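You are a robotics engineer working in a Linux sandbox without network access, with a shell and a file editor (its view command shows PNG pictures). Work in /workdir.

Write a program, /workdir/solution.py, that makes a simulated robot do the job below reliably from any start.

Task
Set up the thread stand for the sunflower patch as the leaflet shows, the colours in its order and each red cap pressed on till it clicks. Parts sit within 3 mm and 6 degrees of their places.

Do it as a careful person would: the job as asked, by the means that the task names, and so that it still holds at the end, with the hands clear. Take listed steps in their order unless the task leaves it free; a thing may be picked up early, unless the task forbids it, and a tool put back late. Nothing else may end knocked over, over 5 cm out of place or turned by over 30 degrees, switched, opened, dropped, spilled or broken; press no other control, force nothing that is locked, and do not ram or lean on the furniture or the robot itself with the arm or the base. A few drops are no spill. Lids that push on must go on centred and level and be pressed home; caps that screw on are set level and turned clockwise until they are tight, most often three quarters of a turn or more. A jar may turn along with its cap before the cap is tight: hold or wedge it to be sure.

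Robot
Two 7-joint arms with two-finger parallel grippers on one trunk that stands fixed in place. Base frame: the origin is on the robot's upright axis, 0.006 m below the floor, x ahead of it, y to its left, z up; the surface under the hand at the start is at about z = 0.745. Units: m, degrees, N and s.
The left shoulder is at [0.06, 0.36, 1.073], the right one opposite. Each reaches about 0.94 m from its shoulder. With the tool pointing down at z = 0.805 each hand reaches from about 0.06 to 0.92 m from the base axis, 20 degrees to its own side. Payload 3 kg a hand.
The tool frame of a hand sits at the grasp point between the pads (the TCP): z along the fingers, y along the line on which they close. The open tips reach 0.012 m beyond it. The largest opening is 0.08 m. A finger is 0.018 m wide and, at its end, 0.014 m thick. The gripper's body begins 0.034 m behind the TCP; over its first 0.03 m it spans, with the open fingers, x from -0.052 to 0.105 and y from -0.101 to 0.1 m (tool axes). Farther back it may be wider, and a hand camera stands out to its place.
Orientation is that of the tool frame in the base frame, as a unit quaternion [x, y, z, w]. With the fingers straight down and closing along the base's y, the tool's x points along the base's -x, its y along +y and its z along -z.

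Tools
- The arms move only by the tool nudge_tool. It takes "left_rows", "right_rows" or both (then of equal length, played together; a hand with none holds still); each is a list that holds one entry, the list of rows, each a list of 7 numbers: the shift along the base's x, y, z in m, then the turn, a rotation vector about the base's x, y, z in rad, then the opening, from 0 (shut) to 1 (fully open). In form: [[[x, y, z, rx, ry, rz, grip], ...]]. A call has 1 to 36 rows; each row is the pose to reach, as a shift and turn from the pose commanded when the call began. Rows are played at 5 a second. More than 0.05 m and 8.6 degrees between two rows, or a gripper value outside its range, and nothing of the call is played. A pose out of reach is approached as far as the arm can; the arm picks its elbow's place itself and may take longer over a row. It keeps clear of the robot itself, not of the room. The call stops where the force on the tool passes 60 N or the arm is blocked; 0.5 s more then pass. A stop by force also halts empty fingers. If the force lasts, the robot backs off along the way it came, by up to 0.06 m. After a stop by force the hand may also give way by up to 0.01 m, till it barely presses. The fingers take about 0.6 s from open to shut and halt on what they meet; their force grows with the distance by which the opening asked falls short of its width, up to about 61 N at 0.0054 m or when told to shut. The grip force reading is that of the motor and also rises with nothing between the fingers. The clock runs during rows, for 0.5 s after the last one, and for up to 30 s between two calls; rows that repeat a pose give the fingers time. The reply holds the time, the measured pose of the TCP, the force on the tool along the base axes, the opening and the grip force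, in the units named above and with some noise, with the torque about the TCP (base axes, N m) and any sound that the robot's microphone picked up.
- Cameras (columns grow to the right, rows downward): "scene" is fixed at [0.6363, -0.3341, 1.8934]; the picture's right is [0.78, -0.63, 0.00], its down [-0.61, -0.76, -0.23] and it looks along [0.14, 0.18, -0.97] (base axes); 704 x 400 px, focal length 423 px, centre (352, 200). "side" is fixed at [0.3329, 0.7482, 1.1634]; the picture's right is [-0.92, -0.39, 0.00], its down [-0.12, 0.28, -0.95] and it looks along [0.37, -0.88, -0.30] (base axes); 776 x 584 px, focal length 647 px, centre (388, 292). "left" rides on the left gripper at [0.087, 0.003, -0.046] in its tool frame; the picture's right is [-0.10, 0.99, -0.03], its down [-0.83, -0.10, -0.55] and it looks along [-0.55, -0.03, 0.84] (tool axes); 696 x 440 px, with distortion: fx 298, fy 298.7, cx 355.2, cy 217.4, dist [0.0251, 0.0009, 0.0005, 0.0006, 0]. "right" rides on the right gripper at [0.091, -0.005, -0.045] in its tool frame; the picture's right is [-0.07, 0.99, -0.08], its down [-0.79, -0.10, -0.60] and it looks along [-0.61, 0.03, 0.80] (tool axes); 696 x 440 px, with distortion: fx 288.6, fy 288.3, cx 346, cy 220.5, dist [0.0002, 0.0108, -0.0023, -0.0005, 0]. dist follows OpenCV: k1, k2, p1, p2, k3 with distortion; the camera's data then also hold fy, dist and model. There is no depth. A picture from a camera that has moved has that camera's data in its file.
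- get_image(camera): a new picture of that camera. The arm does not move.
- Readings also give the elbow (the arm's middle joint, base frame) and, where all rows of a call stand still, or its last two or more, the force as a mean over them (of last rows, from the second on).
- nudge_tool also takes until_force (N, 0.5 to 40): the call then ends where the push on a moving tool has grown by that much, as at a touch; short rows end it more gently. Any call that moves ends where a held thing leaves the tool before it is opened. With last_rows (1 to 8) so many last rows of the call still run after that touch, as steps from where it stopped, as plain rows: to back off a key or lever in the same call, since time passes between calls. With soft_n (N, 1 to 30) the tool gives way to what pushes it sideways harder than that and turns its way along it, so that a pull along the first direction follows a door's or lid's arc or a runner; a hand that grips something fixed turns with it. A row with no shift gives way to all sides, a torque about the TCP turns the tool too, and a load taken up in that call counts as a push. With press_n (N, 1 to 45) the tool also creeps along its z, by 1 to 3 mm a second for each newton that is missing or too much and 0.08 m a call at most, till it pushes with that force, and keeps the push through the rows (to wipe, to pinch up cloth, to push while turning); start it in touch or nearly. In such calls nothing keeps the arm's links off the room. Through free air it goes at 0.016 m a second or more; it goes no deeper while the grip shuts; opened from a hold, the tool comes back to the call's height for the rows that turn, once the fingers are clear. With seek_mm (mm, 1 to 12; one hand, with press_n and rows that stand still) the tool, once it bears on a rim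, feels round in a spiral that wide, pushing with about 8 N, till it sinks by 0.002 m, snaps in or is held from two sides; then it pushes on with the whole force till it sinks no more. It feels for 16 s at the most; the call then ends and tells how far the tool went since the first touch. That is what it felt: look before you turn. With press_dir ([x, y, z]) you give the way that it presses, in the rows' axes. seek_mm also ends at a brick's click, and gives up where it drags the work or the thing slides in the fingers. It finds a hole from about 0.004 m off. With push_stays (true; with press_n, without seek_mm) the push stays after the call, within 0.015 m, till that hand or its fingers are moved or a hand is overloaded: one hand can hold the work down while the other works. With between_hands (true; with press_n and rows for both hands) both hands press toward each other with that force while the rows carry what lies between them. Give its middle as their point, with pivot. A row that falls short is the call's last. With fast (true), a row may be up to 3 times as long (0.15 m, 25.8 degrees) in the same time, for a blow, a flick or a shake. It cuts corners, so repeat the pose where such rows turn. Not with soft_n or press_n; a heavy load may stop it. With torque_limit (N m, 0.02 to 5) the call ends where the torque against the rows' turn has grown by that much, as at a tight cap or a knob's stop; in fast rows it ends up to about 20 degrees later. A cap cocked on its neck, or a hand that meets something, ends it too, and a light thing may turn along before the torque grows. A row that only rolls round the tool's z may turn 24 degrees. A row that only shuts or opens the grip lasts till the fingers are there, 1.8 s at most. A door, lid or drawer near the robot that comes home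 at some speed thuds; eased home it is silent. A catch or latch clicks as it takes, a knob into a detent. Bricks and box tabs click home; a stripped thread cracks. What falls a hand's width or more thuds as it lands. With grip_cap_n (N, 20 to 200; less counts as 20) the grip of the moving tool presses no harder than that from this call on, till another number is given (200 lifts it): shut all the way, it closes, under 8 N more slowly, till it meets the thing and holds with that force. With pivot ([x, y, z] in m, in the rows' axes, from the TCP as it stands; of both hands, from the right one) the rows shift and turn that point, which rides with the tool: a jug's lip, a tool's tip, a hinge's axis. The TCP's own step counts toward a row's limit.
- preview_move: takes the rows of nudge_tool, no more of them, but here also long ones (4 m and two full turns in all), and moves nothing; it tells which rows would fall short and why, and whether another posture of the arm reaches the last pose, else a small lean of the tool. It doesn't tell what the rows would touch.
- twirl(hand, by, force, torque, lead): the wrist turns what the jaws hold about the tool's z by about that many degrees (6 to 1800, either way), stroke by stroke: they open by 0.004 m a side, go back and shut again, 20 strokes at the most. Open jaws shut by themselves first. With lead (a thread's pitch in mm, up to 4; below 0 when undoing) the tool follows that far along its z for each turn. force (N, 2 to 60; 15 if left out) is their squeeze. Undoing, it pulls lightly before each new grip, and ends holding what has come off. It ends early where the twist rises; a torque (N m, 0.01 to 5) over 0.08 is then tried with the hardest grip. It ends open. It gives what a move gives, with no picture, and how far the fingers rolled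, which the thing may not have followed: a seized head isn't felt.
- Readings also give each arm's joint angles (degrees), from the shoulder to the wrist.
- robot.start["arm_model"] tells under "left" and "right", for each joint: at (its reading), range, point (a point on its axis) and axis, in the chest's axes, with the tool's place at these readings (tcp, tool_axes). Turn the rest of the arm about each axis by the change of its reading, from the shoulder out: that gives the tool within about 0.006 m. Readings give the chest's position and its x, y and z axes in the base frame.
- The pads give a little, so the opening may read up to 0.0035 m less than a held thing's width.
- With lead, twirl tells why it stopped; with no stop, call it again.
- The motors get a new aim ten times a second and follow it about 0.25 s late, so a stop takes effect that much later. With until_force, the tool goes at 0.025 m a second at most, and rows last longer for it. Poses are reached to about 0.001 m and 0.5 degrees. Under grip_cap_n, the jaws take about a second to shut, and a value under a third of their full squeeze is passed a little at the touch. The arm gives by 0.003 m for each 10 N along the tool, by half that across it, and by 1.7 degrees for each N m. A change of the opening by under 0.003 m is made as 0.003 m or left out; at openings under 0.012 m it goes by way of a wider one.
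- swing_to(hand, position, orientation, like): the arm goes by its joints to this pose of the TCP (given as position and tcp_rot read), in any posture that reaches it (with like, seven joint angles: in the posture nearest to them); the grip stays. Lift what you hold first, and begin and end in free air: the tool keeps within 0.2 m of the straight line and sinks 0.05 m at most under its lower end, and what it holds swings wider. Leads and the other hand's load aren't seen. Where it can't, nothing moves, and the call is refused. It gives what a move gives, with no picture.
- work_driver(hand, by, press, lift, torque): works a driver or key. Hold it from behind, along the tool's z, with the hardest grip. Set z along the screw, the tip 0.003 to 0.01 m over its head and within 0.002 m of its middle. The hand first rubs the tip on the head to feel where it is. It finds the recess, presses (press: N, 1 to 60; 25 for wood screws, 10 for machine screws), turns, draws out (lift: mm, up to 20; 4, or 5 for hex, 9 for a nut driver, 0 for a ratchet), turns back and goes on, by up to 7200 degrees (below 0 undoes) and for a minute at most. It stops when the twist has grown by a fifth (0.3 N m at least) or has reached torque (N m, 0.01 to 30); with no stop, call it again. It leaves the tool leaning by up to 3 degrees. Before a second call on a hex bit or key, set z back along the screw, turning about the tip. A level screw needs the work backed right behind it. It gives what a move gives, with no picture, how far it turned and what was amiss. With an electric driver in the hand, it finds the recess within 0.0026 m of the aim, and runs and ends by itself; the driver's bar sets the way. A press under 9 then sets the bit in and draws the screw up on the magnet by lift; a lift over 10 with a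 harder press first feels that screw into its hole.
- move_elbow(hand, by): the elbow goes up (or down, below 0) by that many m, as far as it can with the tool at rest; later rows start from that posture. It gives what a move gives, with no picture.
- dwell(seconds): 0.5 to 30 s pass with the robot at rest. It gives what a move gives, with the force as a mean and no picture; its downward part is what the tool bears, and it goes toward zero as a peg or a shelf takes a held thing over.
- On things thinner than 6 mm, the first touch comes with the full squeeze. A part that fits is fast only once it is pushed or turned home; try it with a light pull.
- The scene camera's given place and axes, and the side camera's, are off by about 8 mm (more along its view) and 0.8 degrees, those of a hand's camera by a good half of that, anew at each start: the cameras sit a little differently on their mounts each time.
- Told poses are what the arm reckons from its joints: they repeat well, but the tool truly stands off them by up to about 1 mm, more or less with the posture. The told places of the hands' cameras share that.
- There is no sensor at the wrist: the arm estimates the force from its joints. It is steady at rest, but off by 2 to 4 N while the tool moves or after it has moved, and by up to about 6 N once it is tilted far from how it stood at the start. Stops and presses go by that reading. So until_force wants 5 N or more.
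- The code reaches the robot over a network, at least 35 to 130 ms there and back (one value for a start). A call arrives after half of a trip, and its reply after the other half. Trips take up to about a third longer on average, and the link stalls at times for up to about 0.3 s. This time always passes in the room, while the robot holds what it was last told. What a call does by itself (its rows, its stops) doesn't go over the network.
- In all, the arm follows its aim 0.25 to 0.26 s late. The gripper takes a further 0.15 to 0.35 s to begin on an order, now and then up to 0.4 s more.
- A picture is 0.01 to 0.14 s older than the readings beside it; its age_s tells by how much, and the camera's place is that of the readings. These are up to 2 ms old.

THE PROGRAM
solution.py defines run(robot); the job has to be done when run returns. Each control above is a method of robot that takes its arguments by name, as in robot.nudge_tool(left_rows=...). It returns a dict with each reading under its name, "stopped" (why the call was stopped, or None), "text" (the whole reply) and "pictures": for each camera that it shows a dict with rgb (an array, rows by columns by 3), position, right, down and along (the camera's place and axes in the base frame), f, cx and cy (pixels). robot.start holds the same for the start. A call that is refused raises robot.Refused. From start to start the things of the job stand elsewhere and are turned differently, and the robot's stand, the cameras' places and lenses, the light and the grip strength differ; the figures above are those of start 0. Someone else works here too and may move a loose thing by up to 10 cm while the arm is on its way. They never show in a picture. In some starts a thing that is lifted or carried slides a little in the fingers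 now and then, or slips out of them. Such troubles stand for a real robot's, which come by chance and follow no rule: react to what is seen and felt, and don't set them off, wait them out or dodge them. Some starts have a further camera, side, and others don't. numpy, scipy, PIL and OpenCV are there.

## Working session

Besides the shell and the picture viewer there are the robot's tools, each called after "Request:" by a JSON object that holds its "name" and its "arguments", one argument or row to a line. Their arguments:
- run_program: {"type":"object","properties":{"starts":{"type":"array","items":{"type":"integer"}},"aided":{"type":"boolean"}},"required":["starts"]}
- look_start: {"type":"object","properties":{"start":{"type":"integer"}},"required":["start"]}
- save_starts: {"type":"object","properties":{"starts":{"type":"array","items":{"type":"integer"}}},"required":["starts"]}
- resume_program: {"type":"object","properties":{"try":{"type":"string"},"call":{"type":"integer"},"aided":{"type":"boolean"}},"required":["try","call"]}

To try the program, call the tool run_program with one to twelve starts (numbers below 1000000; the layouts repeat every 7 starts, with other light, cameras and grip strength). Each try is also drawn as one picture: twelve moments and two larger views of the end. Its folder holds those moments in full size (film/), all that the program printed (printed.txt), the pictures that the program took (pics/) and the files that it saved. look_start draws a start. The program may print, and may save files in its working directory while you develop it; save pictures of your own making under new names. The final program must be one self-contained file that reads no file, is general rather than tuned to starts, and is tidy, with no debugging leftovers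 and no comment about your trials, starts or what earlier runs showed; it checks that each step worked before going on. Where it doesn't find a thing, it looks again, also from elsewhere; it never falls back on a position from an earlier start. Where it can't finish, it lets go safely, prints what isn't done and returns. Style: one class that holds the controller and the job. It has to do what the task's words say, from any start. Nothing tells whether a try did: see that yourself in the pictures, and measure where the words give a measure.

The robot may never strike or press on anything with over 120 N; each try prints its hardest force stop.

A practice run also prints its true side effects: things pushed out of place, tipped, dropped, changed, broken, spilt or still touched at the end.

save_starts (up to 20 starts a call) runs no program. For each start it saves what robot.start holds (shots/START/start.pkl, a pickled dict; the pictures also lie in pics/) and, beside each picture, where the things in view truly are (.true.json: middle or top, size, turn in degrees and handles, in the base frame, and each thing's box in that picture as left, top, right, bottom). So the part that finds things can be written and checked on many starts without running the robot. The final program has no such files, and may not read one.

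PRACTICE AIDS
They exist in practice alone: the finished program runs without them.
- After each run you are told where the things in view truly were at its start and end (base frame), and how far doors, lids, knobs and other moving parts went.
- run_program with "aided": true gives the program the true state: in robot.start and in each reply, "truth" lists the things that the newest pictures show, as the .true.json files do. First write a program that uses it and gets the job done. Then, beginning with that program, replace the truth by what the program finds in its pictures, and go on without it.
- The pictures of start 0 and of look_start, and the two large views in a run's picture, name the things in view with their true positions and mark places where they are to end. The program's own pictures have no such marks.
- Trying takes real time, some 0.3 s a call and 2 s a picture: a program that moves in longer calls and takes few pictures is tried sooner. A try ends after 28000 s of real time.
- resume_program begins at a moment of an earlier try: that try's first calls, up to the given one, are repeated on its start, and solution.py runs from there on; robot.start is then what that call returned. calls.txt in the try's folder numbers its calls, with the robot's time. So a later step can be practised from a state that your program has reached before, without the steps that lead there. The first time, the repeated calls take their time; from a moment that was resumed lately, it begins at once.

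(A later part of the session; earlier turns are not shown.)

```bash
cd /workdir && cat src/55_plan.py src/58_track.py
```

```text
    # ------------------------------------------------------------ planning

    def best_pose(self, arm, hold, p, R, opening, rise, fall=0.0):
        """Cost, pose and early release of the best way to have a held thing at a place.

        rise: the way in and out; fall: how far it may slide home alone.
        """
        poses = hand_poses(arm, hold, p, R)
        costs = strain(arm, np.vstack([poses, shifted(poses, rise * UP)])).reshape(2, -1).max(0)
        costs += abs(poses[:, 3] - bearing(p - arm.points[0]) - 20 * arm.side) / 250
        costs[(abs(poses[:, 4] - 20) > 40) | (abs(poses[:, 5]) > 12)] = np.inf
        obstacles = surface(*self.others(hold.thing))
        obstacles = obstacles[span(obstacles, p) < 0.4]
        best = np.inf, None, 0.0
        for i in np.argsort(costs):
            for early in np.arange(0, fall + 1e-6, 4 * MM):
                if costs[i] + 15 * early >= best[0]:
                    break
                room = clearance(arm, shifted(poses[i:i + 1], early * UP), opening, obstacles, self.table)[0]
                cost = costs[i] + 15 * early + crowding(room)
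                if cost < best[0]:
                    best = cost, poses[i], early
        return best

    def pick_pose(self, arm, hold, p, R):
        return self.best_pose(arm, hold, p, R, hold.width + 2 * PICK_GAP, HOVER)

    def place_pose(self, arm, hold, place):
        """Cost, pose, early release and the thing's tilt. A bar out of reach goes on a little tilted."""
        fall = {"seat": place.depth - 0.02, "reel": 0.012}.get(hold.thing.kind, 0) if place.depth else 0
        away = np.sign(place.carrier.R[0, 1])
        options = []
        for tilt in (0, 2, 4, 6, 9) if hold.thing.kind == "bar" and place.depth else (0,):
            R = turn([np.radians(away * tilt), 0, 0])
            cost, pose, early = self.best_pose(arm, hold, spot(place.carrier, *place.at), place.carrier.R @ R,
                                               hold.width + 2 * RELEASE_GAP, place.depth + 0.03, fall)
            options.append(SimpleNamespace(cost=cost + tilt / 3, pose=pose, early=early, tilt=R))
        return min(options, key=lambda option: option.cost)

    def plan(self, thing, place, standing=None):
        """The arm, hold and pose with which to take an upright thing so as to bring it to a place, or None."""
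        standing, best, limit = standing or thing, None, np.inf
        for (hold, cost), arm in itertools.product(holds(thing), self.arms):
            cost += 0.25 * (arm is not self.working)
            if cost < limit:
                pick_cost, pose, _ = self.pick_pose(arm, hold, standing.p, standing.R)
                cost += pick_cost
            if cost < limit:
                cost += self.place_pose(arm, hold, place).cost
            if cost < limit:
                limit = cost
                best = SimpleNamespace(cost=cost, arm=arm, hold=hold, pose=pose, opening=hold.width + 2 * PICK_GAP, place=place)
        return best

    def occupant(self, place):
        return next((t for t in self.things if t.place and t.place.carrier is place.carrier
                     and t.place.at == place.at), None)

    def table_spots(self):
        """Points spread over that part of the table where the kit stood."""
        return np.array([(x, y, self.table) for x in np.arange(0.5, 0.9, 0.03) for y in np.arange(-0.45, 0.46, 0.03)
                         if cv2.pointPolygonTest(self.work_area, (x, y), False) > 0])

    def stopovers(self, thing):
        """Places where a thing may be set down for a while, the best for both arms first."""
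        if thing.kind == "mast":
            return self.free_places("mast")
        obstacles = surface(*self.others(thing))
        options = []
        for p, yaw in itertools.product(self.table_spots(), (90, 60, 120) if thing.kind == "bar" else (0,)):
            ground = altered(thing, p=p, R=yawed(yaw), kind="table")
            length = np.linspace(-1, 1, 7) * KIT.bar_x if thing.kind == "bar" else [0]
            room = min(span(obstacles, spot(ground, x)).min() for x in length)
            if room > 0.045:
                options.append((span(p, TABLE_MIDDLE) - 2 * min(room, 0.1), ground))
        return [SimpleNamespace(carrier=ground, at=(0, 0, 0), depth=0)
                for _, ground in sorted(options, key=lambda option: option[0])[:24:2]]

    def plan_stopover(self, thing, place):
        """The first leg of a way on which the thing is set down once and taken anew, or None."""
        for stop in self.stopovers(thing):
            there = altered(thing, p=spot(stop.carrier, *stop.at), R=stop.carrier.R)
            first = self.plan(thing, place, there) and self.plan(thing, stop)
            if first:
                return first
        return None

    def plan_rescue(self, thing, place):
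        """Like plan, for a thing that has fallen over: the hold may also be one to pass it on or to lay it elsewhere."""
        obstacles = surface(*self.others(thing))
        near = KDTree(obstacles)
        grips = [grip for grip in fallen_grips(thing, self.table)
                 if not grip.swung or near.query(surface(grip.swung))[0].min() > 8 * MM]
        options = []
        for arm in self.arms:
            poses = wound(arm, [grip.pose for grip in grips])
            costs = np.maximum(strain(arm, poses), strain(arm, shifted(poses, HOVER * UP)))
            for grip, pose, cost in zip(grips, poses, costs):
                if cost < np.inf:
                    room = clearance(arm, pose[None], grip.opening, obstacles, self.table, tight=True)[0]
                    cost += grip.cost + 2 * crowding(room)
                if cost < np.inf:
                    options.append(altered(grip, cost=cost, arm=arm, pose=pose, place=place))
        plans = []
        for plan in sorted(options, key=lambda option: option.cost)[:40]:
            onward = self.place_pose(plan.arm, plan.hold, place).cost
            if onward > 2:
                onward = min([onward, 10] + [2 + second.cost for second in second_holds(plan.hold)[:1]])
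            plans.append(altered(plan, cost=plan.cost + onward))
            if sum(plan.cost < 10 for plan in plans) == 10:
                break
        return min(plans, key=lambda plan: plan.cost, default=None)

    def plan_meeting(self, giver, place):
        """The poses in which the hands meet, each from its own side, and the taker's hold; or None."""
        def effort(arm, poses):
            costs = np.full(len(poses), np.inf)
            inward = (attitude(poses)[:, 1, 2] * arm.side < -0.35) & (abs(poses[:, 5]) < 55) & (abs(poses[:, 4]) < 95)
            costs[inward] = np.maximum(strain(arm, poses[inward]), strain(arm, backed(poses[inward], 2 * HOVER)))
            return 2 * costs + (poses[:, 4:] ** 2).sum(1) / 90 ** 2

        taker, seconds, onward = self.partner(giver), second_holds(giver.held), {}
        for second in seconds:
            if id(second.hold) not in onward:
                onward[id(second.hold)] = min(self.place_pose(taker, second.hold, place).cost, 3)
            second.cost += onward[id(second.hold)]
        obstacles = surface(*self.others())
        for height in (0.2, 0.27, 0.34):
            angles = itertools.product(range(0, 360, 15), range(-75, 76, 15), range(-45, 46, 15))
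            giving = wound(giver, [(0.62, 0, self.table + height, *turned) for turned in angles])
            costs = effort(giver, giving)
            giving, costs = giving[costs < 2], costs[costs < 2]
            options = []
            for second in sorted(seconds, key=lambda second: second.cost)[:12]:
                taking = wound(taker, pose_of(giving[:, :3] + attitude(giving) @ second.p, attitude(giving) @ second.R))
                options += [SimpleNamespace(cost=cost, giving=a, taking=b, hold=second.hold) for cost, a, b
                            in zip(second.cost + costs + effort(taker, taking), giving, taking) if cost < np.inf]
            for meeting in sorted(options, key=lambda option: option.cost)[:30]:
                if all(clearance(arm, pose[None], FULL_OPENING, obstacles, self.table, load_boxes(arm.held))[0] > 0.03
                       for arm, pose in ((giver, meeting.giving), (taker, meeting.taking))):
                    return altered(meeting, thing=carried(giver.held, meeting.giving[:3], attitude(meeting.giving)))
        return None

    # ------------------------------------------------------------ keeping track of things

    def riders(self, carrier):
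        return [part for part in self.things if part.place and part.place.carrier is carrier]

    def update(self, thing, seen):
        """Takes over where a thing was seen on the ground plan; what sits on it goes along."""
        change = seen.R @ thing.R.T
        thing.p, thing.R = flat(seen.p) + thing.p * UP, yawed(bearing(change[:, 0])) @ thing.R
        for part in self.riders(thing):
            part.p, part.R = spot(thing, *part.place.at), yawed(bearing(change[:, 0])) @ part.R

    def measure(self, shot, thing):
        riders = self.riders(thing)
        return remeasure(shot, assembly(thing, riders), self.others(thing, *riders) + self.loads())

    def all_in_place(self, shot, wanted):
        """Measures the things around a wanted one, and searches for those that have gone; tells if none has."""
        gone = []
        for thing in self.others():
            if not thing.place and thing.kind != "leaflet" and span(surface(thing), wanted.p).min() < 0.2:
                seen = self.measure(shot, thing)
                if thing is wanted or seen.support < 0.65: self.note("measure", thing.kind, (seen.p - thing.p) / MM, seen.support, seen.share)
                if seen.share > 0.5 or thing is wanted:
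                    if seen.there and (thing is wanted or thing.kind in PARTS):
                        self.update(thing, seen)
                    elif seen.support < 0.4 or thing is wanted:
                        gone.append(thing)
        for thing in gone:
            self.find_again(thing)
        return not gone

    def free_places(self, kind):
        carriers = [self.stand] + (self.all_of("block") if kind == "mast" else [])
        return [place for carrier in carriers for place in places_on(carrier, kind) if not self.occupant(place)]

    def sightings(self, shots, thing, others, least):
        """Where the pictures show a thing of this kind that is not accounted for, the likeliest first."""
        if thing.kind in PARTS:
            guessed = [altered(thing, p=spot(place.carrier, *place.at), R=place.carrier.R)
                       for place in self.free_places(thing.kind)]
        else:
            guessed = [pushed_aside(shots, assembly(thing, self.riders(thing)), others)]
        upright = detect(shots, thing.kind, self.table, self.size, others) if thing.kind != "mast" else []
        for seen in guessed + sorted(upright, key=lambda seen: span(seen.p, thing.p) - seen.support):
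            if attested(shots, seen, others):
                yield right_way_up(shots, seen, others)
        if thing.kind in PARTS:
            yield from (seen for seen in find_fallen(shots, thing, others, self.table, guessed) if seen.evidence > least)

    def recognise(self, shots, thing, least=0.33):
        """A missing thing as the pictures show it, or None. least: the evidence needed if it has fallen over."""
        others = self.others(thing, *self.riders(thing))
        for seen in self.sightings(shots, thing, others, least) if shots else []:
            shares = thread_shares(shots, seen, others) if thing.kind == "reel" else None
            self.note("candidate", seen.p, lean(seen), getattr(seen, "evidence", None))
            if shares is None or colour_gaps(shares)[list(THREADS).index(thing.colour)] < 1.5:
                return seen
        return None

    def search(self, thing):
        """Looks for a thing where it was last, then all over the table; in the end, weak evidence has to do."""
        targets = [np.array([x, y, 0]) for x in (0.6, 0.87) for y in (-0.5, -0.17, 0.17, 0.5)]
        targets = [thing.p] + sorted(targets, key=lambda target: span(target, thing.p))
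        visited, views = [], []
        while targets:
            visited.append(flat(targets.pop(0)) + self.table * UP)
            views.append(self.look_around(visited[-1], 0.3))
            seen = self.recognise(views[-1], thing)
            if seen and span(seen.p, visited).min() < 0.13:
                return seen
            if seen:
                targets.insert(0, surface(seen).mean(0))
        return next(filter(None, (self.recognise(shots, thing, 0.18) for shots in views)), None)

    def find_again(self, thing):
        """Finds a thing that was moved or has fallen, and takes over where it is now."""
        thing.place, thing.presses = None, 0
        seen = self.search(thing)
        if seen is None:
            self.things = [other for other in self.things if other is not thing]
            if thing.kind != "reel" or thing.colour in self.order:
                raise RuntimeError(f"a {thing.kind} was lost and not found again")
            return
        self.note("found again", thing.kind, thing.p, seen.p, lean(seen))
        if thing.kind not in PARTS:
            return self.update(thing, seen)
        thing.p, thing.R = seen.p, seen.R
        for place in self.free_places(thing.kind):
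            if lean(thing) < 8 and np.linalg.norm(spot(place.carrier, *place.at) - thing.p) < 6 * MM:
                thing.place = place

    def search_hold(self, arm, shots):
        """Finds how a thing has slid in the fingers; the first picture is that of the hand that holds it.

        How far a mast has slid along itself hardly shows: that is left to touch.
        """
        tool, thing = shots[0], self.in_hand(arm)
        guessed = []
        for tip in np.arange(-30, 31, 1 if thing.kind in RODS else 3):
            R = turn(np.radians(tip) * tool.R[:, 1])
            for lift in (0, -0.02) if thing.kind == "reel" else (0,):
                guess = altered(thing, p=tool.p + R @ (thing.p + lift * thing.R[:, 2] - tool.p), R=R @ thing.R)
                axes = pad_axes(guess, tool.R).T[:1 if thing.kind == "mast" else 3:2]
                guessed.append(slide(shots, guess, [], 0.014, axes))
        fitted = [fit_held(shots, guess) for guess in [thing] + sorted(guessed, key=lambda guess: -guess.score)[:5]]
        seen = max(fitted, key=lambda seen: seen.evidence + 0.04 * (seen is fitted[0]))
        self.note("hold", thing.kind, (middle(seen) - middle(thing)) / MM, np.degrees(Rotation.from_matrix(seen.R @ thing.R.T).as_rotvec() @ tool.R), fitted[0].evidence, seen.evidence, seen.support)
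        arm.held = reseated(arm.held, seen, tool.p, tool.R)

    def measure_hold(self, arm, shot, in_doubt):
        """Finds how the held thing sits in the fingers. In doubt, the other hand looks from the side."""
        thing = self.in_hand(arm)
        seen = fit_held([shot], thing)
        self.note("own", thing.kind, (middle(seen) - middle(thing)) / MM, seen.support)
        if in_doubt or seen.support < 0.65 or thing.kind == "mast":  # its own hand sees a mast end on
            across = shot.R[:, 1] * np.sign(shot.R[1, 1] * arm.side)
            side = self.look_at(middle(thing), 0.3, across - 0.3 * UP, [self.partner(arm)])
            self.park(self.partner(arm))
            if side:
                return self.search_hold(arm, [self.look(arm), side])
        arm.held = reseated(arm.held, seen, shot.p, shot.R)
```

```bash
cd /workdir && cat src/60_handle.py src/90_run.py
```

```text
    # ------------------------------------------------------------ taking and putting

    def rise(self, arm, by):
        self.glide(arm, shifted(arm.aim, by * UP), 0.012)

    def still_holding(self, arm):
        """Tells whether the thing is in the fingers; if it has slipped out, it is searched for."""
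        if arm.held and self.width(arm) < 0.4 * arm.held.width:
            thing = arm.held.thing
            self.note("LOST", thing.kind, self.measured(arm))
            thing.p = flat(self.in_hand(arm).p) + self.table * UP
            arm.held, arm.opening = None, FULL_OPENING
            self.rise(arm, 0.05)
            self.find_again(thing)
        elif arm.held and arm.held.thing.kind == "mast" and self.width(arm) < 0.8 * arm.held.width:
            axis, pin = arm.held.R[:, 2], (KIT.mast_h + 2) * MM * self.size  # it hangs by its pin
            arm.held = altered(arm.held, p=arm.held.p - axis * (arm.held.p @ axis + pin), width=self.width(arm))
        return arm.held is not None

    def grip(self, arm, hold, poses):
        """Feels along the poses to a thing and closes the fingers; tells whether they hold it."""
        opening = arm.opening
        self.play(arm, poses, until_force=9)
        if np.linalg.norm((self.measured(arm) - poses[-1])[:3]) < 3.5 * MM:
            self.set_fingers(arm, 0, grip_cap_n=200 if hold.thing.kind in RODS else 40)
            now = self.measured(arm)
            self.note("gripped", hold.thing.kind, self.width(arm) / MM, hold.width / MM, (now - poses[-1])[:3] / MM)
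            if 0.7 < self.width(arm) / hold.width < 1.15:
                arm.held = reseated(hold, carried(hold, poses[-1][:3], attitude(poses[-1])), now[:3], attitude(now))
                arm.held.p[1] = hold.p[1]
                return True
            self.set_fingers(arm, opening)
        return False

    def take(self, plan):
        """Takes a thing up; tells whether it is in the hand."""
        arm, thing = plan.arm, plan.hold.thing
        arm.opening, before = plan.opening, altered(thing)
        self.travel(arm, shifted(plan.pose, HOVER * UP))
        if not self.all_in_place(self.look(arm), thing.place.carrier if thing.place else thing):
            return False
        pose = moved_with(plan.pose, before, thing)
        above = shifted(pose, (HOVER - 0.01) * UP)
        if not self.grip(arm, plan.hold, line(arm.aim, above, 5 * MM) + line(above, pose, 5 * MM)):
            self.rise(arm, HOVER)
            self.find_again(thing)
            return False
        way_out = (thing.place.depth + 0.02) * thing.R[:, 2] if thing.place else 0.02 * UP
        thing.place = None
        self.glide(arm, shifted(arm.aim, way_out), 6 * MM)
        return self.still_holding(arm)

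    def let_go(self, arm):
        self.set_fingers(arm, max(arm.held.width, self.width(arm)) + 2 * RELEASE_GAP)
        arm.held = None

    def hand_over(self, giver, place):
        """Passes the held thing to the other hand, which takes it by its top; tells whether that worked."""
        taker = self.partner(giver)
        for _ in range(4):
            meeting = self.still_holding(giver) and self.plan_meeting(giver, place)
            if not meeting:
                break
            self.note("meeting", meeting.cost, meeting.giving, meeting.taking)
            taker.opening = meeting.hold.width + 2 * PICK_GAP
            if not (self.travel(giver, meeting.giving) and self.travel(taker, backed(meeting.taking, 2 * HOVER))):
                continue
            self.search_hold(giver, [self.look(giver), self.look(taker)])
            pose = moved_with(meeting.taking, meeting.thing, self.in_hand(giver))
            if np.linalg.norm((pose - meeting.taking)[:3]) > 4 * MM or abs(pose - meeting.taking)[3:].max() > 5:
                continue
            self.glide(taker, backed(pose, 0.045))
            if self.grip(taker, meeting.hold, line(taker.aim, pose, 4 * MM)):
                self.let_go(giver)
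                self.glide(giver, backed(giver.aim, 2 * HOVER), 0.012)
                return True
            self.glide(taker, backed(taker.aim, 2 * HOVER), 0.012)
        return False

    def view_over(self, arm, place, pose):
        """The pose for looking at a place, above the one that has the held thing in it. The bar is kept out of the view."""
        view = shifted(pose, (place.depth + sag(arm.held.thing) + 0.02) * UP)
        if arm.held.thing.kind != "bar" or not place.depth:
            return view
        stand = assembly(self.stand, self.riders(self.stand))
        for back in np.arange(0.08, 0.21, 0.02):
            pose = shifted(view, 0.04 * yawed(view[3])[:, 0] - back * self.stand.R[:, 1] + 0.01 * UP)
            p, R = pose[:3], attitude(pose)
            camera = altered(arm.camera, eye=p + R @ arm.camera_p, axes=R @ arm.camera_R)
            if visible_outline(camera, stand, [carried(arm.held, p, R)]).share > 0.3:
                break
        return pose

    def aim_at(self, arm, place, in_doubt):
        """Brings the held thing over its place and measures both in one picture. Gives the way in, or None."""
        for _ in range(4):
            way = self.place_pose(arm, arm.held, place) if self.still_holding(arm) else None
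            if way is None or way.pose is None:
                break
            self.travel(arm, self.view_over(arm, place, way.pose))
            if not self.still_holding(arm):
                break
            shot, carrier = self.look(arm), place.carrier
            if place.depth:
                carrier = self.measure(shot, place.carrier)
                self.note("measure", carrier.kind, (carrier.p - place.carrier.p) / MM, carrier.support, carrier.share)
                if not carrier.there:
                    self.find_again(place.carrier)
                    continue
                self.update(place.carrier, carrier)
            self.measure_hold(arm, shot, in_doubt)
            pose = nearest_pose(arm.held, spot(carrier, *place.at), carrier.R @ way.tilt, way.pose)
            if np.linalg.norm(pose[:3] - way.pose[:3]) < 4 * MM and abs(pose - way.pose)[3:].max() < 3:
                return altered(way, pose=pose)
        return None

    def lower(self, arm, place, way, seek):
        """Lowers the held thing into its place, or onto the table; tells whether it got there.

        Where it bears on the rim, it feels for the way in, up to 'seek' mm round.
        """
        def at(height):
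            return shifted(way.pose, height * UP)

        def height():
            return self.measured(arm)[2] - way.pose[2]

        above, entered = at(place.depth + 4 * MM), at(max(place.depth - 7 * MM, 0))
        end, enough = at(-4 * MM), 0.01
        if place.depth:
            end, enough = at(way.early or -MM), max(way.early + 4.5 * MM, place.depth - SAFELY_IN[arm.held.thing.kind] * MM)
        self.glide(arm, at(max(height() - 2 * MM, place.depth + 0.01)), 0.015)
        if self.still_holding(arm):
            self.play(arm, line(arm.aim, above, 4 * MM) + line(above, entered, 1.5 * MM) + line(entered, end, 3.5 * MM),
                      until_force=9)
        touch = height()
        self.note("down", (height() - way.early) / MM, "of", place.depth / MM, "early", way.early / MM, (self.measured(arm) - way.pose)[:2] / MM)
        if self.still_holding(arm) and place.depth and enough < touch < place.depth + sag(arm.held.thing) + 3 * MM:
            self.play(arm, [arm.aim] * 5, press_n=10, seek_mm=seek, press_dir=[0, 0, -1])
            self.note("sought", height() / MM, (self.measured(arm) - way.pose)[:2] / MM)
            sunk = max(touch - place.depth, 0)  # by so much at least it has slid down in the fingers
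            enough += sunk
            arm.held = altered(arm.held, p=arm.held.p - sunk * arm.held.R[:, 2] * (arm.held.thing.kind == "mast"))
            if way.early and height() < way.early:
                self.rise(arm, way.early - height())
        return self.still_holding(arm) and height() < enough

    def sits_home(self, shots, thing):
        """Whether the pictures show a thing where it is believed to be; None if they don't show the place."""
        seen = fit(shots, thing, self.others(thing), (1, 1, 5, 1, 1, 0, 0))
        self.note("placed", thing.kind, (seen.p - thing.p) / MM, lean(seen), seen.support, seen.share)
        return None if seen.share < 0.2 else bool(seen.support > 0.45 and np.linalg.norm(seen.p - thing.p) < 6 * MM)

    def put(self, arm, place):
        """Puts the held thing in a place; tells whether the hand is empty.

        Every other try aims at the rim, whose touch tells how low the thing hangs.
        """
        thing = arm.held.thing
        for misses, aside in enumerate((0, 2.5, 0, -2.5, 0)):
            way = self.aim_at(arm, place, misses > 0)
            if way is None:
                break
            way.pose = shifted(way.pose, aside * MM * attitude(way.pose)[:, 1])
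            clicks = self.clicks
            if self.lower(arm, place, way, 4 + misses):
                self.let_go(arm)
                self.rise(arm, 0.05)
                thing.p, thing.R = spot(place.carrier, *place.at), place.carrier.R
                thing.place, thing.clicked = place if place.depth else None, self.clicks > clicks
                if self.sits_home([self.look(arm)], thing) is False:
                    self.find_again(thing)
            if arm.held is None:
                break
            self.rise(arm, max(way.pose[2] + place.depth - arm.aim[2], 0) + 0.02)
        return arm.held is None

    def lay_down(self, arm):
        """Lowers the held thing, as near level as it hangs, onto a free spot of the table and lets go."""
        thing = levelled(self.in_hand(arm))
        foot = flat(middle(thing)) + surface(thing)[:, 2].min() * UP
        level = nearest_pose(arm.held, thing.p, thing.R, arm.aim)
        poses = shifted(level, self.table_spots() - foot)
        poses = poses[np.maximum(strain(arm, poses), strain(arm, shifted(poses, HOVER * UP))) < np.inf]
        room = clearance(arm, poses, FULL_OPENING, self.obstacles(arm), self.table - 0.05, load_boxes(arm.held))
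        pose = poses[np.argmin(span(poses[:, :3], TABLE_MIDDLE) - 20 * room)] if len(poses) else arm.aim
        self.travel(arm, shifted(pose, 0.04 * UP))
        self.glide(arm, shifted(arm.aim, (self.table - surface(self.in_hand(arm))[:, 2].min() - 0.03) * UP), 4 * MM, until_force=8)
        arm.held.thing.p, arm.held.thing.R = self.in_hand(arm).p, self.in_hand(arm).R
        self.note("laid down", thing.kind, arm.aim)
        self.let_go(arm)
        self.rise(arm, HOVER)

    def deliver(self, arm, place):
        """Gets the held thing to a place, else to a stopover, through the other hand if need be, else onto the table."""
        thing = arm.held.thing
        for may_pass in (True, False):
            if self.put(arm, place) or any(self.put(arm, stop) for stop in self.stopovers(thing)):
                return
            if may_pass and self.hand_over(arm, place):
                arm = self.partner(arm)
            elif arm.held:
                self.lay_down(arm)
                return self.find_again(thing)
            else:
                return

    def press_cap(self, cap):
        """Presses on a cap with the shut fingertips, ever harder, till it clicks."""
        options = []
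        for arm, pitch in itertools.product(self.arms, (10, 20, 28, 35)):
            edge = attitude([0, 0, 0, 0, pitch, 0]) @ FINGERTIP_EDGE
            hold = hold_at(cap, KIT.cap_h * MM * cap.size * UP - edge, pitch)
            cost, pose, _ = self.best_pose(arm, hold, cap.p, cap.R, 0, HOVER)
            options.append((cost + (arm is not self.working) + abs(pitch - arm.aim[4]) / 100, arm, pose))
        _, arm, pose = min(options, key=lambda option: option[0])
        if pose is None or not self.travel(arm, shifted(pose, 0.025 * UP)):
            return
        clicks = self.clicks
        self.set_fingers(arm, 0)
        if not self.glide(arm, shifted(pose, -8 * MM * UP), 3 * MM, until_force=6):
            for force in (13, 20, 26, 32, 38, 45):
                if self.clicks == clicks:
                    self.play(arm, [arm.aim] * 6, press_n=force, press_dir=[0, 0, -1])
            for _ in range(4):  # press_n ends at 45 N, and the force may read some newtons too high
                if self.clicks == clicks and self.readings[arm.hand + "_contact_force"][2] < 52:
                    self.play(arm, [shifted(arm.aim, -1.5 * MM * UP)] * 3)
                    arm.aim = self.measured(arm)
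            self.play(arm, [arm.aim] * 7, press_n=5, press_dir=[0, 0, -1])
        cap.clicked = self.clicks > clicks
        self.note("pressed", cap.clicked, (self.measured(arm) - pose)[:3] / MM)
        self.rise(arm, 0.05)

    # ------------------------------------------------------------ the job

    def wanted(self, kind):
        """The places on the stand for a kind of part, in the order to fill them, each with the parts that suit it."""
        places = places_on(self.stand, kind)
        if kind == "mast":  # the far socket first: the near one may serve to pass a mast to the other hand
            places.sort(key=lambda place: -span(spot(self.stand, *place.at), self.block.p))
        return [(place, [t for t in self.all_of(kind) if kind != "reel" or t.colour == colour])
                for place, colour in zip(places, self.order)]

    def mounted(self, kind):
        return [part for place, parts in self.wanted(kind) for part in parts if part is self.occupant(place)]

    def next_plan(self, kind):
        """The plan for the next part of a kind. The places are filled in turn, as far as that can be done."""
        done = set()
        for place, parts in self.wanted(kind):
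            if self.occupant(place):
                done |= {id(part) for part in parts if part is self.occupant(place)}
                continue
            parts = sorted((part for part in parts if id(part) not in done),
                           key=lambda part: (bool(part.place) and part.place.carrier is self.stand, -part.p[1]))
            for planner, part in itertools.product((self.plan, self.plan_stopover, self.plan_rescue), parts):
                plan = (lean(part) < 8 or planner == self.plan_rescue) and planner(part, place)
                if plan:
                    self.note("plan", kind, place.at[0], plan.arm.hand, plan.cost, plan.pose, "" if plan.place is place else "STOPOVER")
                    return plan
        return None

    def inspect(self, parts):
        """Looks at the stand, and searches for those parts that are not in their places on it; tells if all are."""
        front = self.stand.R[:, 1]
        shots, unproven = [], list(parts)
        for sideways in (0, 0.6, -0.6):
            shot = unproven and self.look_at(self.stand.p + 0.05 * UP, 0.3, front + sideways * self.stand.R[:, 0] - UP, unlike=shots)
            if shot:
                if not self.all_in_place(shot, self.stand):
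                    return False
                shots.append(shot)
                unproven = [part for part in unproven if not self.sits_home([shot], part)]
        gone = [part for part in unproven if self.sits_home(shots, part) is False]
        for part in gone:
            self.find_again(part)
        return not gone

    def do_step(self, kind):
        """Does one step of the leaflet: gets all parts of a kind into their places, and caps pressed home."""
        count = len(self.wanted(kind))
        for _ in range(4 * count + 9):
            loose = [cap for cap in self.mounted("cap") if not cap.clicked and cap.presses < 3]
            if loose:
                if loose[0].presses == 0 or self.inspect(loose):
                    loose[0].presses += 1
                    self.press_cap(loose[0])
            elif len(self.mounted(kind)) < count:
                plan = self.next_plan(kind)
                if plan is None:
                    break
                if self.take(plan):
                    self.deliver(plan.arm, plan.place)
            elif self.inspect(self.mounted(kind)):
                return
        raise RuntimeError(f"a {kind} could not be brought into its place")

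    def report(self, steps_left):
        silent = [str(number) for number, place in enumerate(places_on(self.stand, "cap") if self.stand else [], 1)
                  if self.occupant(place) and not self.occupant(place).clicked]
        if steps_left:
            print("Not done: the steps for", ", ".join(steps_left))
        if silent:
            print("No click was heard from the cap on spindle", ", ".join(silent))
        if not steps_left and not silent:
            print("The thread stand is set up:", ", ".join(self.order))

    def run(self):
        steps_left = list(PARTS)
        try:
            shots = self.survey()
            self.name_reels(shots)
            self.order = self.read_leaflet(shots)
            while steps_left:
                self.do_step(steps_left[0])
                steps_left.pop(0)
        except (RuntimeError, self.robot.Refused) as problem:
            print("Stopped:", problem)
        self.report(steps_left)
        for arm in self.arms:
            if arm.held:
                self.lay_down(arm)
        for arm in self.arms:
            self.park(arm)


def run(robot):
    ThreadStandJob(robot).run()
```

```bash
cd /workdir && cat src/37_fallen.py; cat dev/tail.py dev/ed.py dev/at.py
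```

```text
# ---------------------------------------------------------------- finding fallen parts

def accounted_for(shot, others):
    """A mask of where a picture shows known things, but for the plate and the block, on which parts may lie."""
    mask = np.zeros(shot.rgb.shape[:2], np.float32)
    for thing in others + shot.fingers:
        for solid in (s for s in thing.shape[thing.kind in ("stand", "block"):] if s.half[2] > 0):
            grown = altered(solid, half=solid.half + (6 if thing.kind == "leaflet" else 2) * MM)
            points = thing.p + surface_points([grown]) @ thing.R.T * thing.size
            points = points[unit(points - shot.eye) @ shot.axes[:, 2] > 0.4]
            if len(points):
                cv2.fillConvexPoly(mask, cv2.convexHull(project(shot, points).astype(np.int32)), 1)
    return mask


def blob_middles(shots, part, table):
    """Points where rays through new patches of a round part's tone and size meet, the best attested first."""
    tones = {"seat": [DARK], "reel": [DARK, WOOD], "cap": [RED]}[part.kind]
    bundles, points = [], np.zeros((0, 3))
    for shot in shots:
        pixels = []
        for contour in (contour for tone in tones for contour in blobs(shot, tone, shot.known)):
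            centre, sides, _ = cv2.minAreaRect(contour)
            depth = (at_height(shot, np.array(centre), table) - shot.eye) @ shot.axes[:, 2]
            if 1 < max(sides) * depth / shot.focal[0] / (PARTS[part.kind][0] * MM) < 4.5 and min(sides) > max(sides) / 4:
                pixels.append(centre)
        bundles.append((shot.eye, unit(rays(shot, np.reshape(pixels, (-1, 2))))))
    for (eye_a, a), (eye_b, b) in itertools.combinations(bundles, 2):
        normal = np.cross(a[:, None], b)
        along = np.cross(b, normal) @ (eye_b - eye_a) / np.maximum((normal ** 2).sum(2), 1e-9)
        meeting = eye_a + along[..., None] * a[:, None]
        close = (abs(unit(normal) @ (eye_b - eye_a)) < 0.01) & (abs(meeting[..., 2] - table - 0.06) < 0.075)
        points = np.vstack([points, meeting[close]])
    while len(points):
        near = np.linalg.norm(points[:, None] - points, axis=2) < 0.012
        group = near[near.sum(1).argmax()]
        yield points[group].mean(0)
        points = points[~group]


def round_guesses(shots, part, others, table):
    """A round part in all attitudes, wherever something of its tone lies that is not accounted for."""
    axes = [yawed(angle) @ turn([0, np.radians(tilt), 0]) @ UP
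            for tilt, turns in ((0, 1), (22, 360), (45, 360), (68, 360), (90, 180)) for angle in range(0, turns, 20)]
    for point, axis in itertools.product(itertools.islice(blob_middles(shots, part, table), 8), axes):
        guess = posed(part, point, pointing(axis))
        guess.p += max(table - surface(guess)[:, 2].min(), 0) * UP
        yield slide(shots, guess, others, 0.012)


def straight_edges(shot):
    """The ends, in pixels, of a picture's longest straight edges but for those of known things."""
    found = cv2.createLineSegmentDetector().detect(shot.rgb.mean(2).astype(np.uint8))[0]
    if found is None:
        return []
    ends = found.reshape(-1, 2, 2).astype(float)
    lengths = np.linalg.norm(ends[:, 0] - ends[:, 1], axis=1)
    known = sample(shot.known, np.linspace(ends[:, 0], ends[:, 1], 7)).mean(0) > 0.7
    return [ends[i] for i in np.argsort(-lengths) if lengths[i] > 25 and not known[i]][:40]


def rod_lines(shots, others, table):
    """Middles and directions of the straight edges on or above the table that are not accounted for."""
    edges = [straight_edges(shot) for shot in shots]
    pieces = [at_height(shot, ends, table + 6 * MM) for shot, found in zip(shots, edges) for ends in found]
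    for (a, edges_a), (b, edges_b) in itertools.combinations(zip(shots, edges), 2):
        rays_a, rays_b = ([unit(rays(shot, ends)) for ends in found] for shot, found in ((a, edges_a), (b, edges_b)))
        for ray_a, ray_b in itertools.product(rays_a, rays_b):
            normal = unit(np.cross(*ray_b))
            piece = a.eye + ray_a * ((b.eye - a.eye) @ normal / (ray_a @ normal + 1e-9))[:, None]
            overlap = np.linalg.norm(unit(piece.mean(0) - b.eye) - unit(ray_b.mean(0))) < np.linalg.norm(ray_b[0] - ray_b[1]) / 2
            if overlap and abs(piece[:, 2] - table - 0.085).max() < 0.09 and piece[:, 2].max() > table + 0.012:
                pieces.append(piece)
    lines = []
    for a, b in sorted(pieces, key=lambda piece: -np.linalg.norm(piece[0] - piece[1])):
        new = all(np.linalg.norm(np.cross([a - p, b - p], axis), axis=1).max() > 6 * MM for p, axis in lines)
        if new and 0.03 < np.linalg.norm(a - b) < 0.23 and not inside((a + b) / 2, others, 2 * MM)[0]:
            lines.append(((a + b) / 2, unit(b - a)))
    return lines


def bar_edge_guesses(shots, bar, others, table):
    """The bar along each straight edge, on its face or on its side."""
    for (point, axis), angle in itertools.product(rod_lines(shots, others, table)[:80], (0, 90)):
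        R = pointing(axis) @ yawed(angle) @ turn([0, -np.pi / 2, 0])
        guess = slide(shots, posed(bar, point, R), others, 0.01, pointing(axis).T[:2])
        yield slide(shots, guess, others, 0.08, [axis])


def cross_sections(shot, points, axes, offsets):
    """A picture's brightness across rods (rods by points), so many mm beside their axes, and where it counts."""
    across = unit(np.cross(axes[:, None], shot.eye - points))
    pixels = project(shot, points[:, :, None] + across[:, :, None] * np.array(offsets)[:, None] * MM)
    centre = pixels.mean(2)
    return np.log(sample(shot.rgb, pixels).mean(3) + 10), in_frame(shot, centre) * (1 - sample(shot.known, centre))


def gleam(shots, points, axes):
    """How clearly, from 0 to 1, the pictures show a steel rod at the points: bright along its axis, dark beside."""
    total = 0
    for shot in shots:
        shade, counts = cross_sections(shot, points, axes, (-6.5, -5, -1.5, 1.5, 5, 6.5))
        ridge = np.maximum(shade[..., 2:4].mean(2) - np.maximum(shade[..., :2].min(2), shade[..., 4:].min(2)), 0)
        total += counts * ridge / (ridge + 0.15) / len(shots)
    return total


def narrowing(shots, mast):
    """How much better a mast's top matches its shaft in the pictures if it is taken to be as thin as the pin."""
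    points = np.array([[spot(mast, z=KIT.mast_h - below - i) for i in range(7)] for below in (2, 20)])
    axes, offsets = np.tile(mast.R[:, 2], (2, 1)), np.arange(-7, 8)
    total = 0
    for shot in shots:
        misfits = []
        for centre, scale in itertools.product(np.arange(-2, 2.1, 0.5), (1, KIT.pin_r / KIT.mast_r)):
            top = cross_sections(shot, points, axes, centre + offsets * scale)[0][0]
            shaft = cross_sections(shot, points, axes, centre + offsets)[0][1]
            misfits.append(1 - unit(top.mean(0) - top.mean()) @ unit(shaft.mean(0) - shaft.mean()))
        same, thin = np.reshape(misfits, (-1, 2)).min(0)
        total += (same - thin) / (same + thin + 0.05)
    return total


def find_mast(shots, mast, others, table, hints):
    """The mast whose gleam shows best and stops at both its ends, with its 'evidence'."""
    def merit(ends):
        axes, middles = unit(ends[:, 1] - ends[:, 0]), ends.mean(1)
        along = gleam(shots, middles[:, None] + steps[:, None] * axes[:, None], axes)
        return along[:, 2:-2].mean(1) - along[:, [0, 1, -2, -1]].sum(1) / (len(steps) - 4)

    length = KIT.mast_h * MM * mast.size
    steps = (np.arange(-2, 42) + 0.5) / 40 * length - length / 2
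    lines = rod_lines(shots, others, table)[:120] + [(middle(hint), hint.R[:, 2]) for hint in hints]
    shifts = np.array(list(itertools.product((-4, 0, 4), (-4, 0, 4), range(-60, 61, 20)))) * MM
    guessed = []
    for point, axis in lines:
        ends = (point + shifts @ pointing(axis).T)[:, None] + np.outer([-length / 2, length / 2], axis)
        guessed.append(ends[merit(ends).argmax()])
    guessed = np.array(guessed)[np.argsort(-merit(np.array(guessed)))[:8]]
    scatter = np.random.default_rng(0)
    for ends, spread in itertools.product(guessed, np.geomspace(8, 0.7, 14) * MM):
        tried = ends + scatter.normal(0, spread, (120, 2, 3)) * (scatter.random((120, 2, 3)) < 0.4)
        tried[0] = ends
        tried[..., 2] = np.maximum(tried[..., 2], table + KIT.mast_r * MM * mast.size)
        ends[:] = tried[merit(tried).argmax()]
    best = guessed[merit(guessed).argmax()]
    mast = altered(posed(mast, best.mean(0), pointing(unit(best[1] - best[0]))), evidence=merit(guessed).max() - CHANCE_GLEAM)
    return max(mast, flipped(mast), key=lambda way_round: narrowing(shots, way_round))


def hole_shows(shots, cap, others):
    """Whether the middle of a cap's upper face is dark, so that it truly is the underside; None if unseen."""
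    points = np.array([spot(cap, x, y, KIT.cap_h) for x, y in ((0, 0), (9, 0), (0, 9), (-9, 0), (0, -9))])
    shades = [sample(shot.rgb, project(shot, points))[:, 0] for shot in shots
              if unit(shot.eye - points[0]) @ cap.R[:, 2] > 0.3 and in_sight(shot, points, others).all()]
    return bool(np.mean([shade[0] / np.median(shade[1:]) for shade in shades]) < 0.8) if shades else None


def right_way_up(shots, part, others):
    """A part whose outline is the same upside down, with its axis as it truly points, or else upward."""
    part = flipped(part) if lean(part) > 90 else part
    if part.kind == "cap" and (hole_shows(shots, part, others) or hole_shows(shots, flipped(part), others) is False):
        return flipped(part)
    return part


def levelled(part):
    """A part turned about its middle to the nearest attitude in which it can lie on a level top."""
    R = part.R if part.kind == "bar" else pointing(part.R[:, 2])
    upward = max(np.vstack([R.T, -R.T]), key=lambda axis: axis[2])
    return posed(part, middle(part), turn(unit(np.cross(upward, UP)) * np.arccos(min(upward[2], 1))) @ R)


def settled(part, table):
    """A part set level, and onto the table, if it was measured as nearly so."""
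    part = part if part.kind == "bar" else altered(part, R=pointing(part.R[:, 2]))
    if abs(surface(levelled(part)) - surface(part)).max() < 2.5 * MM:
        part = levelled(part)
    height = surface(part)[:, 2].min() - table
    return altered(part, p=part.p - height * UP) if abs(height) < 3 * MM else part


def find_fallen(shots, part, others, table, hints):
    """The places and attitudes in which several pictures show a part, with the best 'evidence' first."""
    shots = [altered(shot, known=accounted_for(shot, others)) for shot in shots]
    if part.kind == "mast":
        return [settled(find_mast(shots, part, others, table, hints), table)]
    guesser = bar_edge_guesses if part.kind == "bar" else round_guesses
    guessed = sorted(guesser(shots, part, others, table), key=lambda guess: -guess.score)
    found = []
    for seen in [*hints, *guessed[:12]]:
        long_axis = seen.R[:, 0 if part.kind == "bar" else 2]
        for reaches in ((5, 4, 3), (3, 2, 2)):
            seen = slide(shots, seen, others, 0.012, [long_axis])
            seen = fit(shots, seen, others, (5, 5, 5, 8, 8, 8, 0), reaches, middle(seen))
        level = fit(shots, levelled(seen), others, (5, 5, 5, 0, 0, 8, 0), (3, 2, 2), middle(seen))
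        seen = level if level.evidence > seen.evidence - 0.06 else seen
        if surface(seen)[:, 2].min() > table - 3 * MM and inside(surface(seen), others, -2 * MM).mean() < 0.1:
            found.append(settled(right_way_up(shots, seen, others), table))
    return sorted(found, key=lambda seen: -seen.evidence)




# ---- development hooks
import pickle as _pk, time as _tm, traceback as _tb, copy as _cp
np.set_printoptions(suppress=True,linewidth=250,precision=4)
def _fmt(w):
    if isinstance(w,(float,np.floating)): return '%.4f'%w
    return str(w).replace('np.float64','').replace('array','')
class _Spy:
    def __init__(s,r,log): s._r=r; s._log=log; s.start=r.start; s.Refused=r.Refused; s.n=0
    def __getattr__(s,name):
        def f(**k):
            s.n+=1
            try: rep=getattr(s._r,name)(**k)
            except s._r.Refused as e:
                s._log('  #%d %s REFUSED %s'%(s.n,name,e)); raise
            if name!='get_image':
                h=k.get('hand') or ('left' if 'left_rows' in k else 'right')
                extra=[l for l in rep['text'].split('\n') if not l.startswith(('left_','right_','chest','time_s')) and 'joints allow' not in l and 'so far' not in l]
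                rows=k.get(h+'_rows',[[[0]*7]])[0]
                s._log('  #%d %s %s t=%s n=%d d=%s %s -> %s F%s w%s/%s q%s %s %s'%(s.n,name[:5],h[0],rep.get('time_s'),len(rows),np.round(np.array(rows[-1][:3])*1000,1),{a:b for a,b in k.items() if 'rows' not in a} or '',rep.get(h+'_position'),rep.get(h+'_contact_force'),rep.get(h+'_gripper_width'),rep.get(h+'_grasp_force'),[int(q) for q in rep.get(h+'_joint angles',[])],rep['stopped'] or '',extra or ''))
            s.truth=rep.get('truth')
            return rep
        return f
def run(robot):
    fh=open('log.txt','w'); recs=[]; t0=_tm.process_time()
    def log(*w): fh.write(' '.join(_fmt(x) for x in w)+'\n'); fh.flush()
    spy=_Spy(robot,log)
    class Dev(ThreadStandJob):
        def note(self,*w): log('[%d]'%(_tm.process_time()-t0),*w)
        def travel(self,arm,goal):
            todo=globals().get('_DROP',{}).get(arm.held and arm.held.thing.kind)
            if todo and span(arm.aim,goal)>0.08:
                f=todo.pop(0)
                if f is not None:
                    self.park(self.partner(arm)); P=self.route(arm,arm.aim,goal,0.025)
                    k=next(i for i,p in enumerate(P) if span(p,arm.aim)>=f*span(goal,arm.aim))
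                    self.play(arm,P[:k+1]); log('FORCED DROP',arm.aim); arm.opening=self.width(arm)+0.004
                    self.play(arm,P[k+1:k+5]+[P[min(k+4,len(P)-1)]]*3); self.set_fingers(arm,0); self.readings.update(self.robot.dwell(seconds=2)); return False
            return super().travel(arm,goal)
        def look(self,arm):
            s=super().look(arm)
            state={k:v for k,v in vars(self).items() if k not in('robot','readings','wanted')}
            for a in self.arms: a.camera.rgb=np.zeros(a.camera.rgb.shape[:2]+(0,))
            recs.append(_pk.dumps(dict(n=spy.n,shot=altered(s,rgb=None),state=state,truth=spy.truth)))
            log('  #%d look %s'%(spy.n,arm.hand)); return s
    try:
        if '_STATE' in globals():
            spy.n=_N+2; spy.start=dict(robot.start); spy.start['pictures']={h:robot.get_image(camera=h)['pictures'][h] for h in SIDE}
        job=Dev(spy)
        if '_STATE' in globals():
            vars(job).update(_pk.loads(_STATE)['state'])
            job.block=job.all_of('block')[0]
            for t in job.things: t.presses=getattr(t,'presses',0)
            for a in job.arms: a.aim=job.measured(a); a.free_moves=0; a.camera=make_shot(spy.start['pictures'][a.hand])
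        if '_experiment' in globals(): _experiment(job)
        elif '_STATE' in globals():
            for kind in PARTS:
                if len(job.mounted(kind))<len(job.wanted(kind)):
                    for a in job.arms:
                        if a.held: job.deliver(a,next(p for p,parts in job.wanted(kind) if not job.occupant(p) and any(t is a.held.thing for t in parts)))
                    job.do_step(kind)
                    if globals().get('_UNTIL',kind)==kind: break
        else: job.run()
    except Exception:
        log(_tb.format_exc()); print(_tb.format_exc()[-300:])
    _pk.dump(recs,open('recs.pkl','wb')); log('cpu',_tm.process_time()-t0)
def sub(f,a,b,n=1):
    s=open(f).read(); assert s.count(a)>=1,(f,a); s=s.replace(a,b) if n==0 else s.replace(a,b,n); open(f,'w').write(s)
def between(f,a,b,new):
    s=open(f).read(); i=s.index(a); j=s.index(b,i+1) if b else len(s); open(f,'w').write(s[:i]+new+s[j:])
HD,G,V,D,F,A,J,P,T,H,RN=['src/'+n+'.py' for n in('10_head','20_geometry','30_vision','35_detect','37_fallen','40_arm','50_job','55_plan','58_track','60_handle','90_run')]
import sys; sys.path.insert(0,'/workdir/dev')
from lib import *
_R={}
def at(run,*ns):
    """job with the state of the last picture, and the shots"""
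    R=_R.setdefault(run,None) or recs(run); _R[run]=R
    G=[r for r in R if r.n in ns]; job=ThreadStandJob.__new__(ThreadStandJob); vars(job).update(G[-1].state)
    job.note=lambda *w:print('   ',*w)
    return job,[g.shot for g in G]
def poser(job,shots):
    job.in_hand=lambda arm: carried(arm.held,arm.aim[:3],attitude(arm.aim))
```

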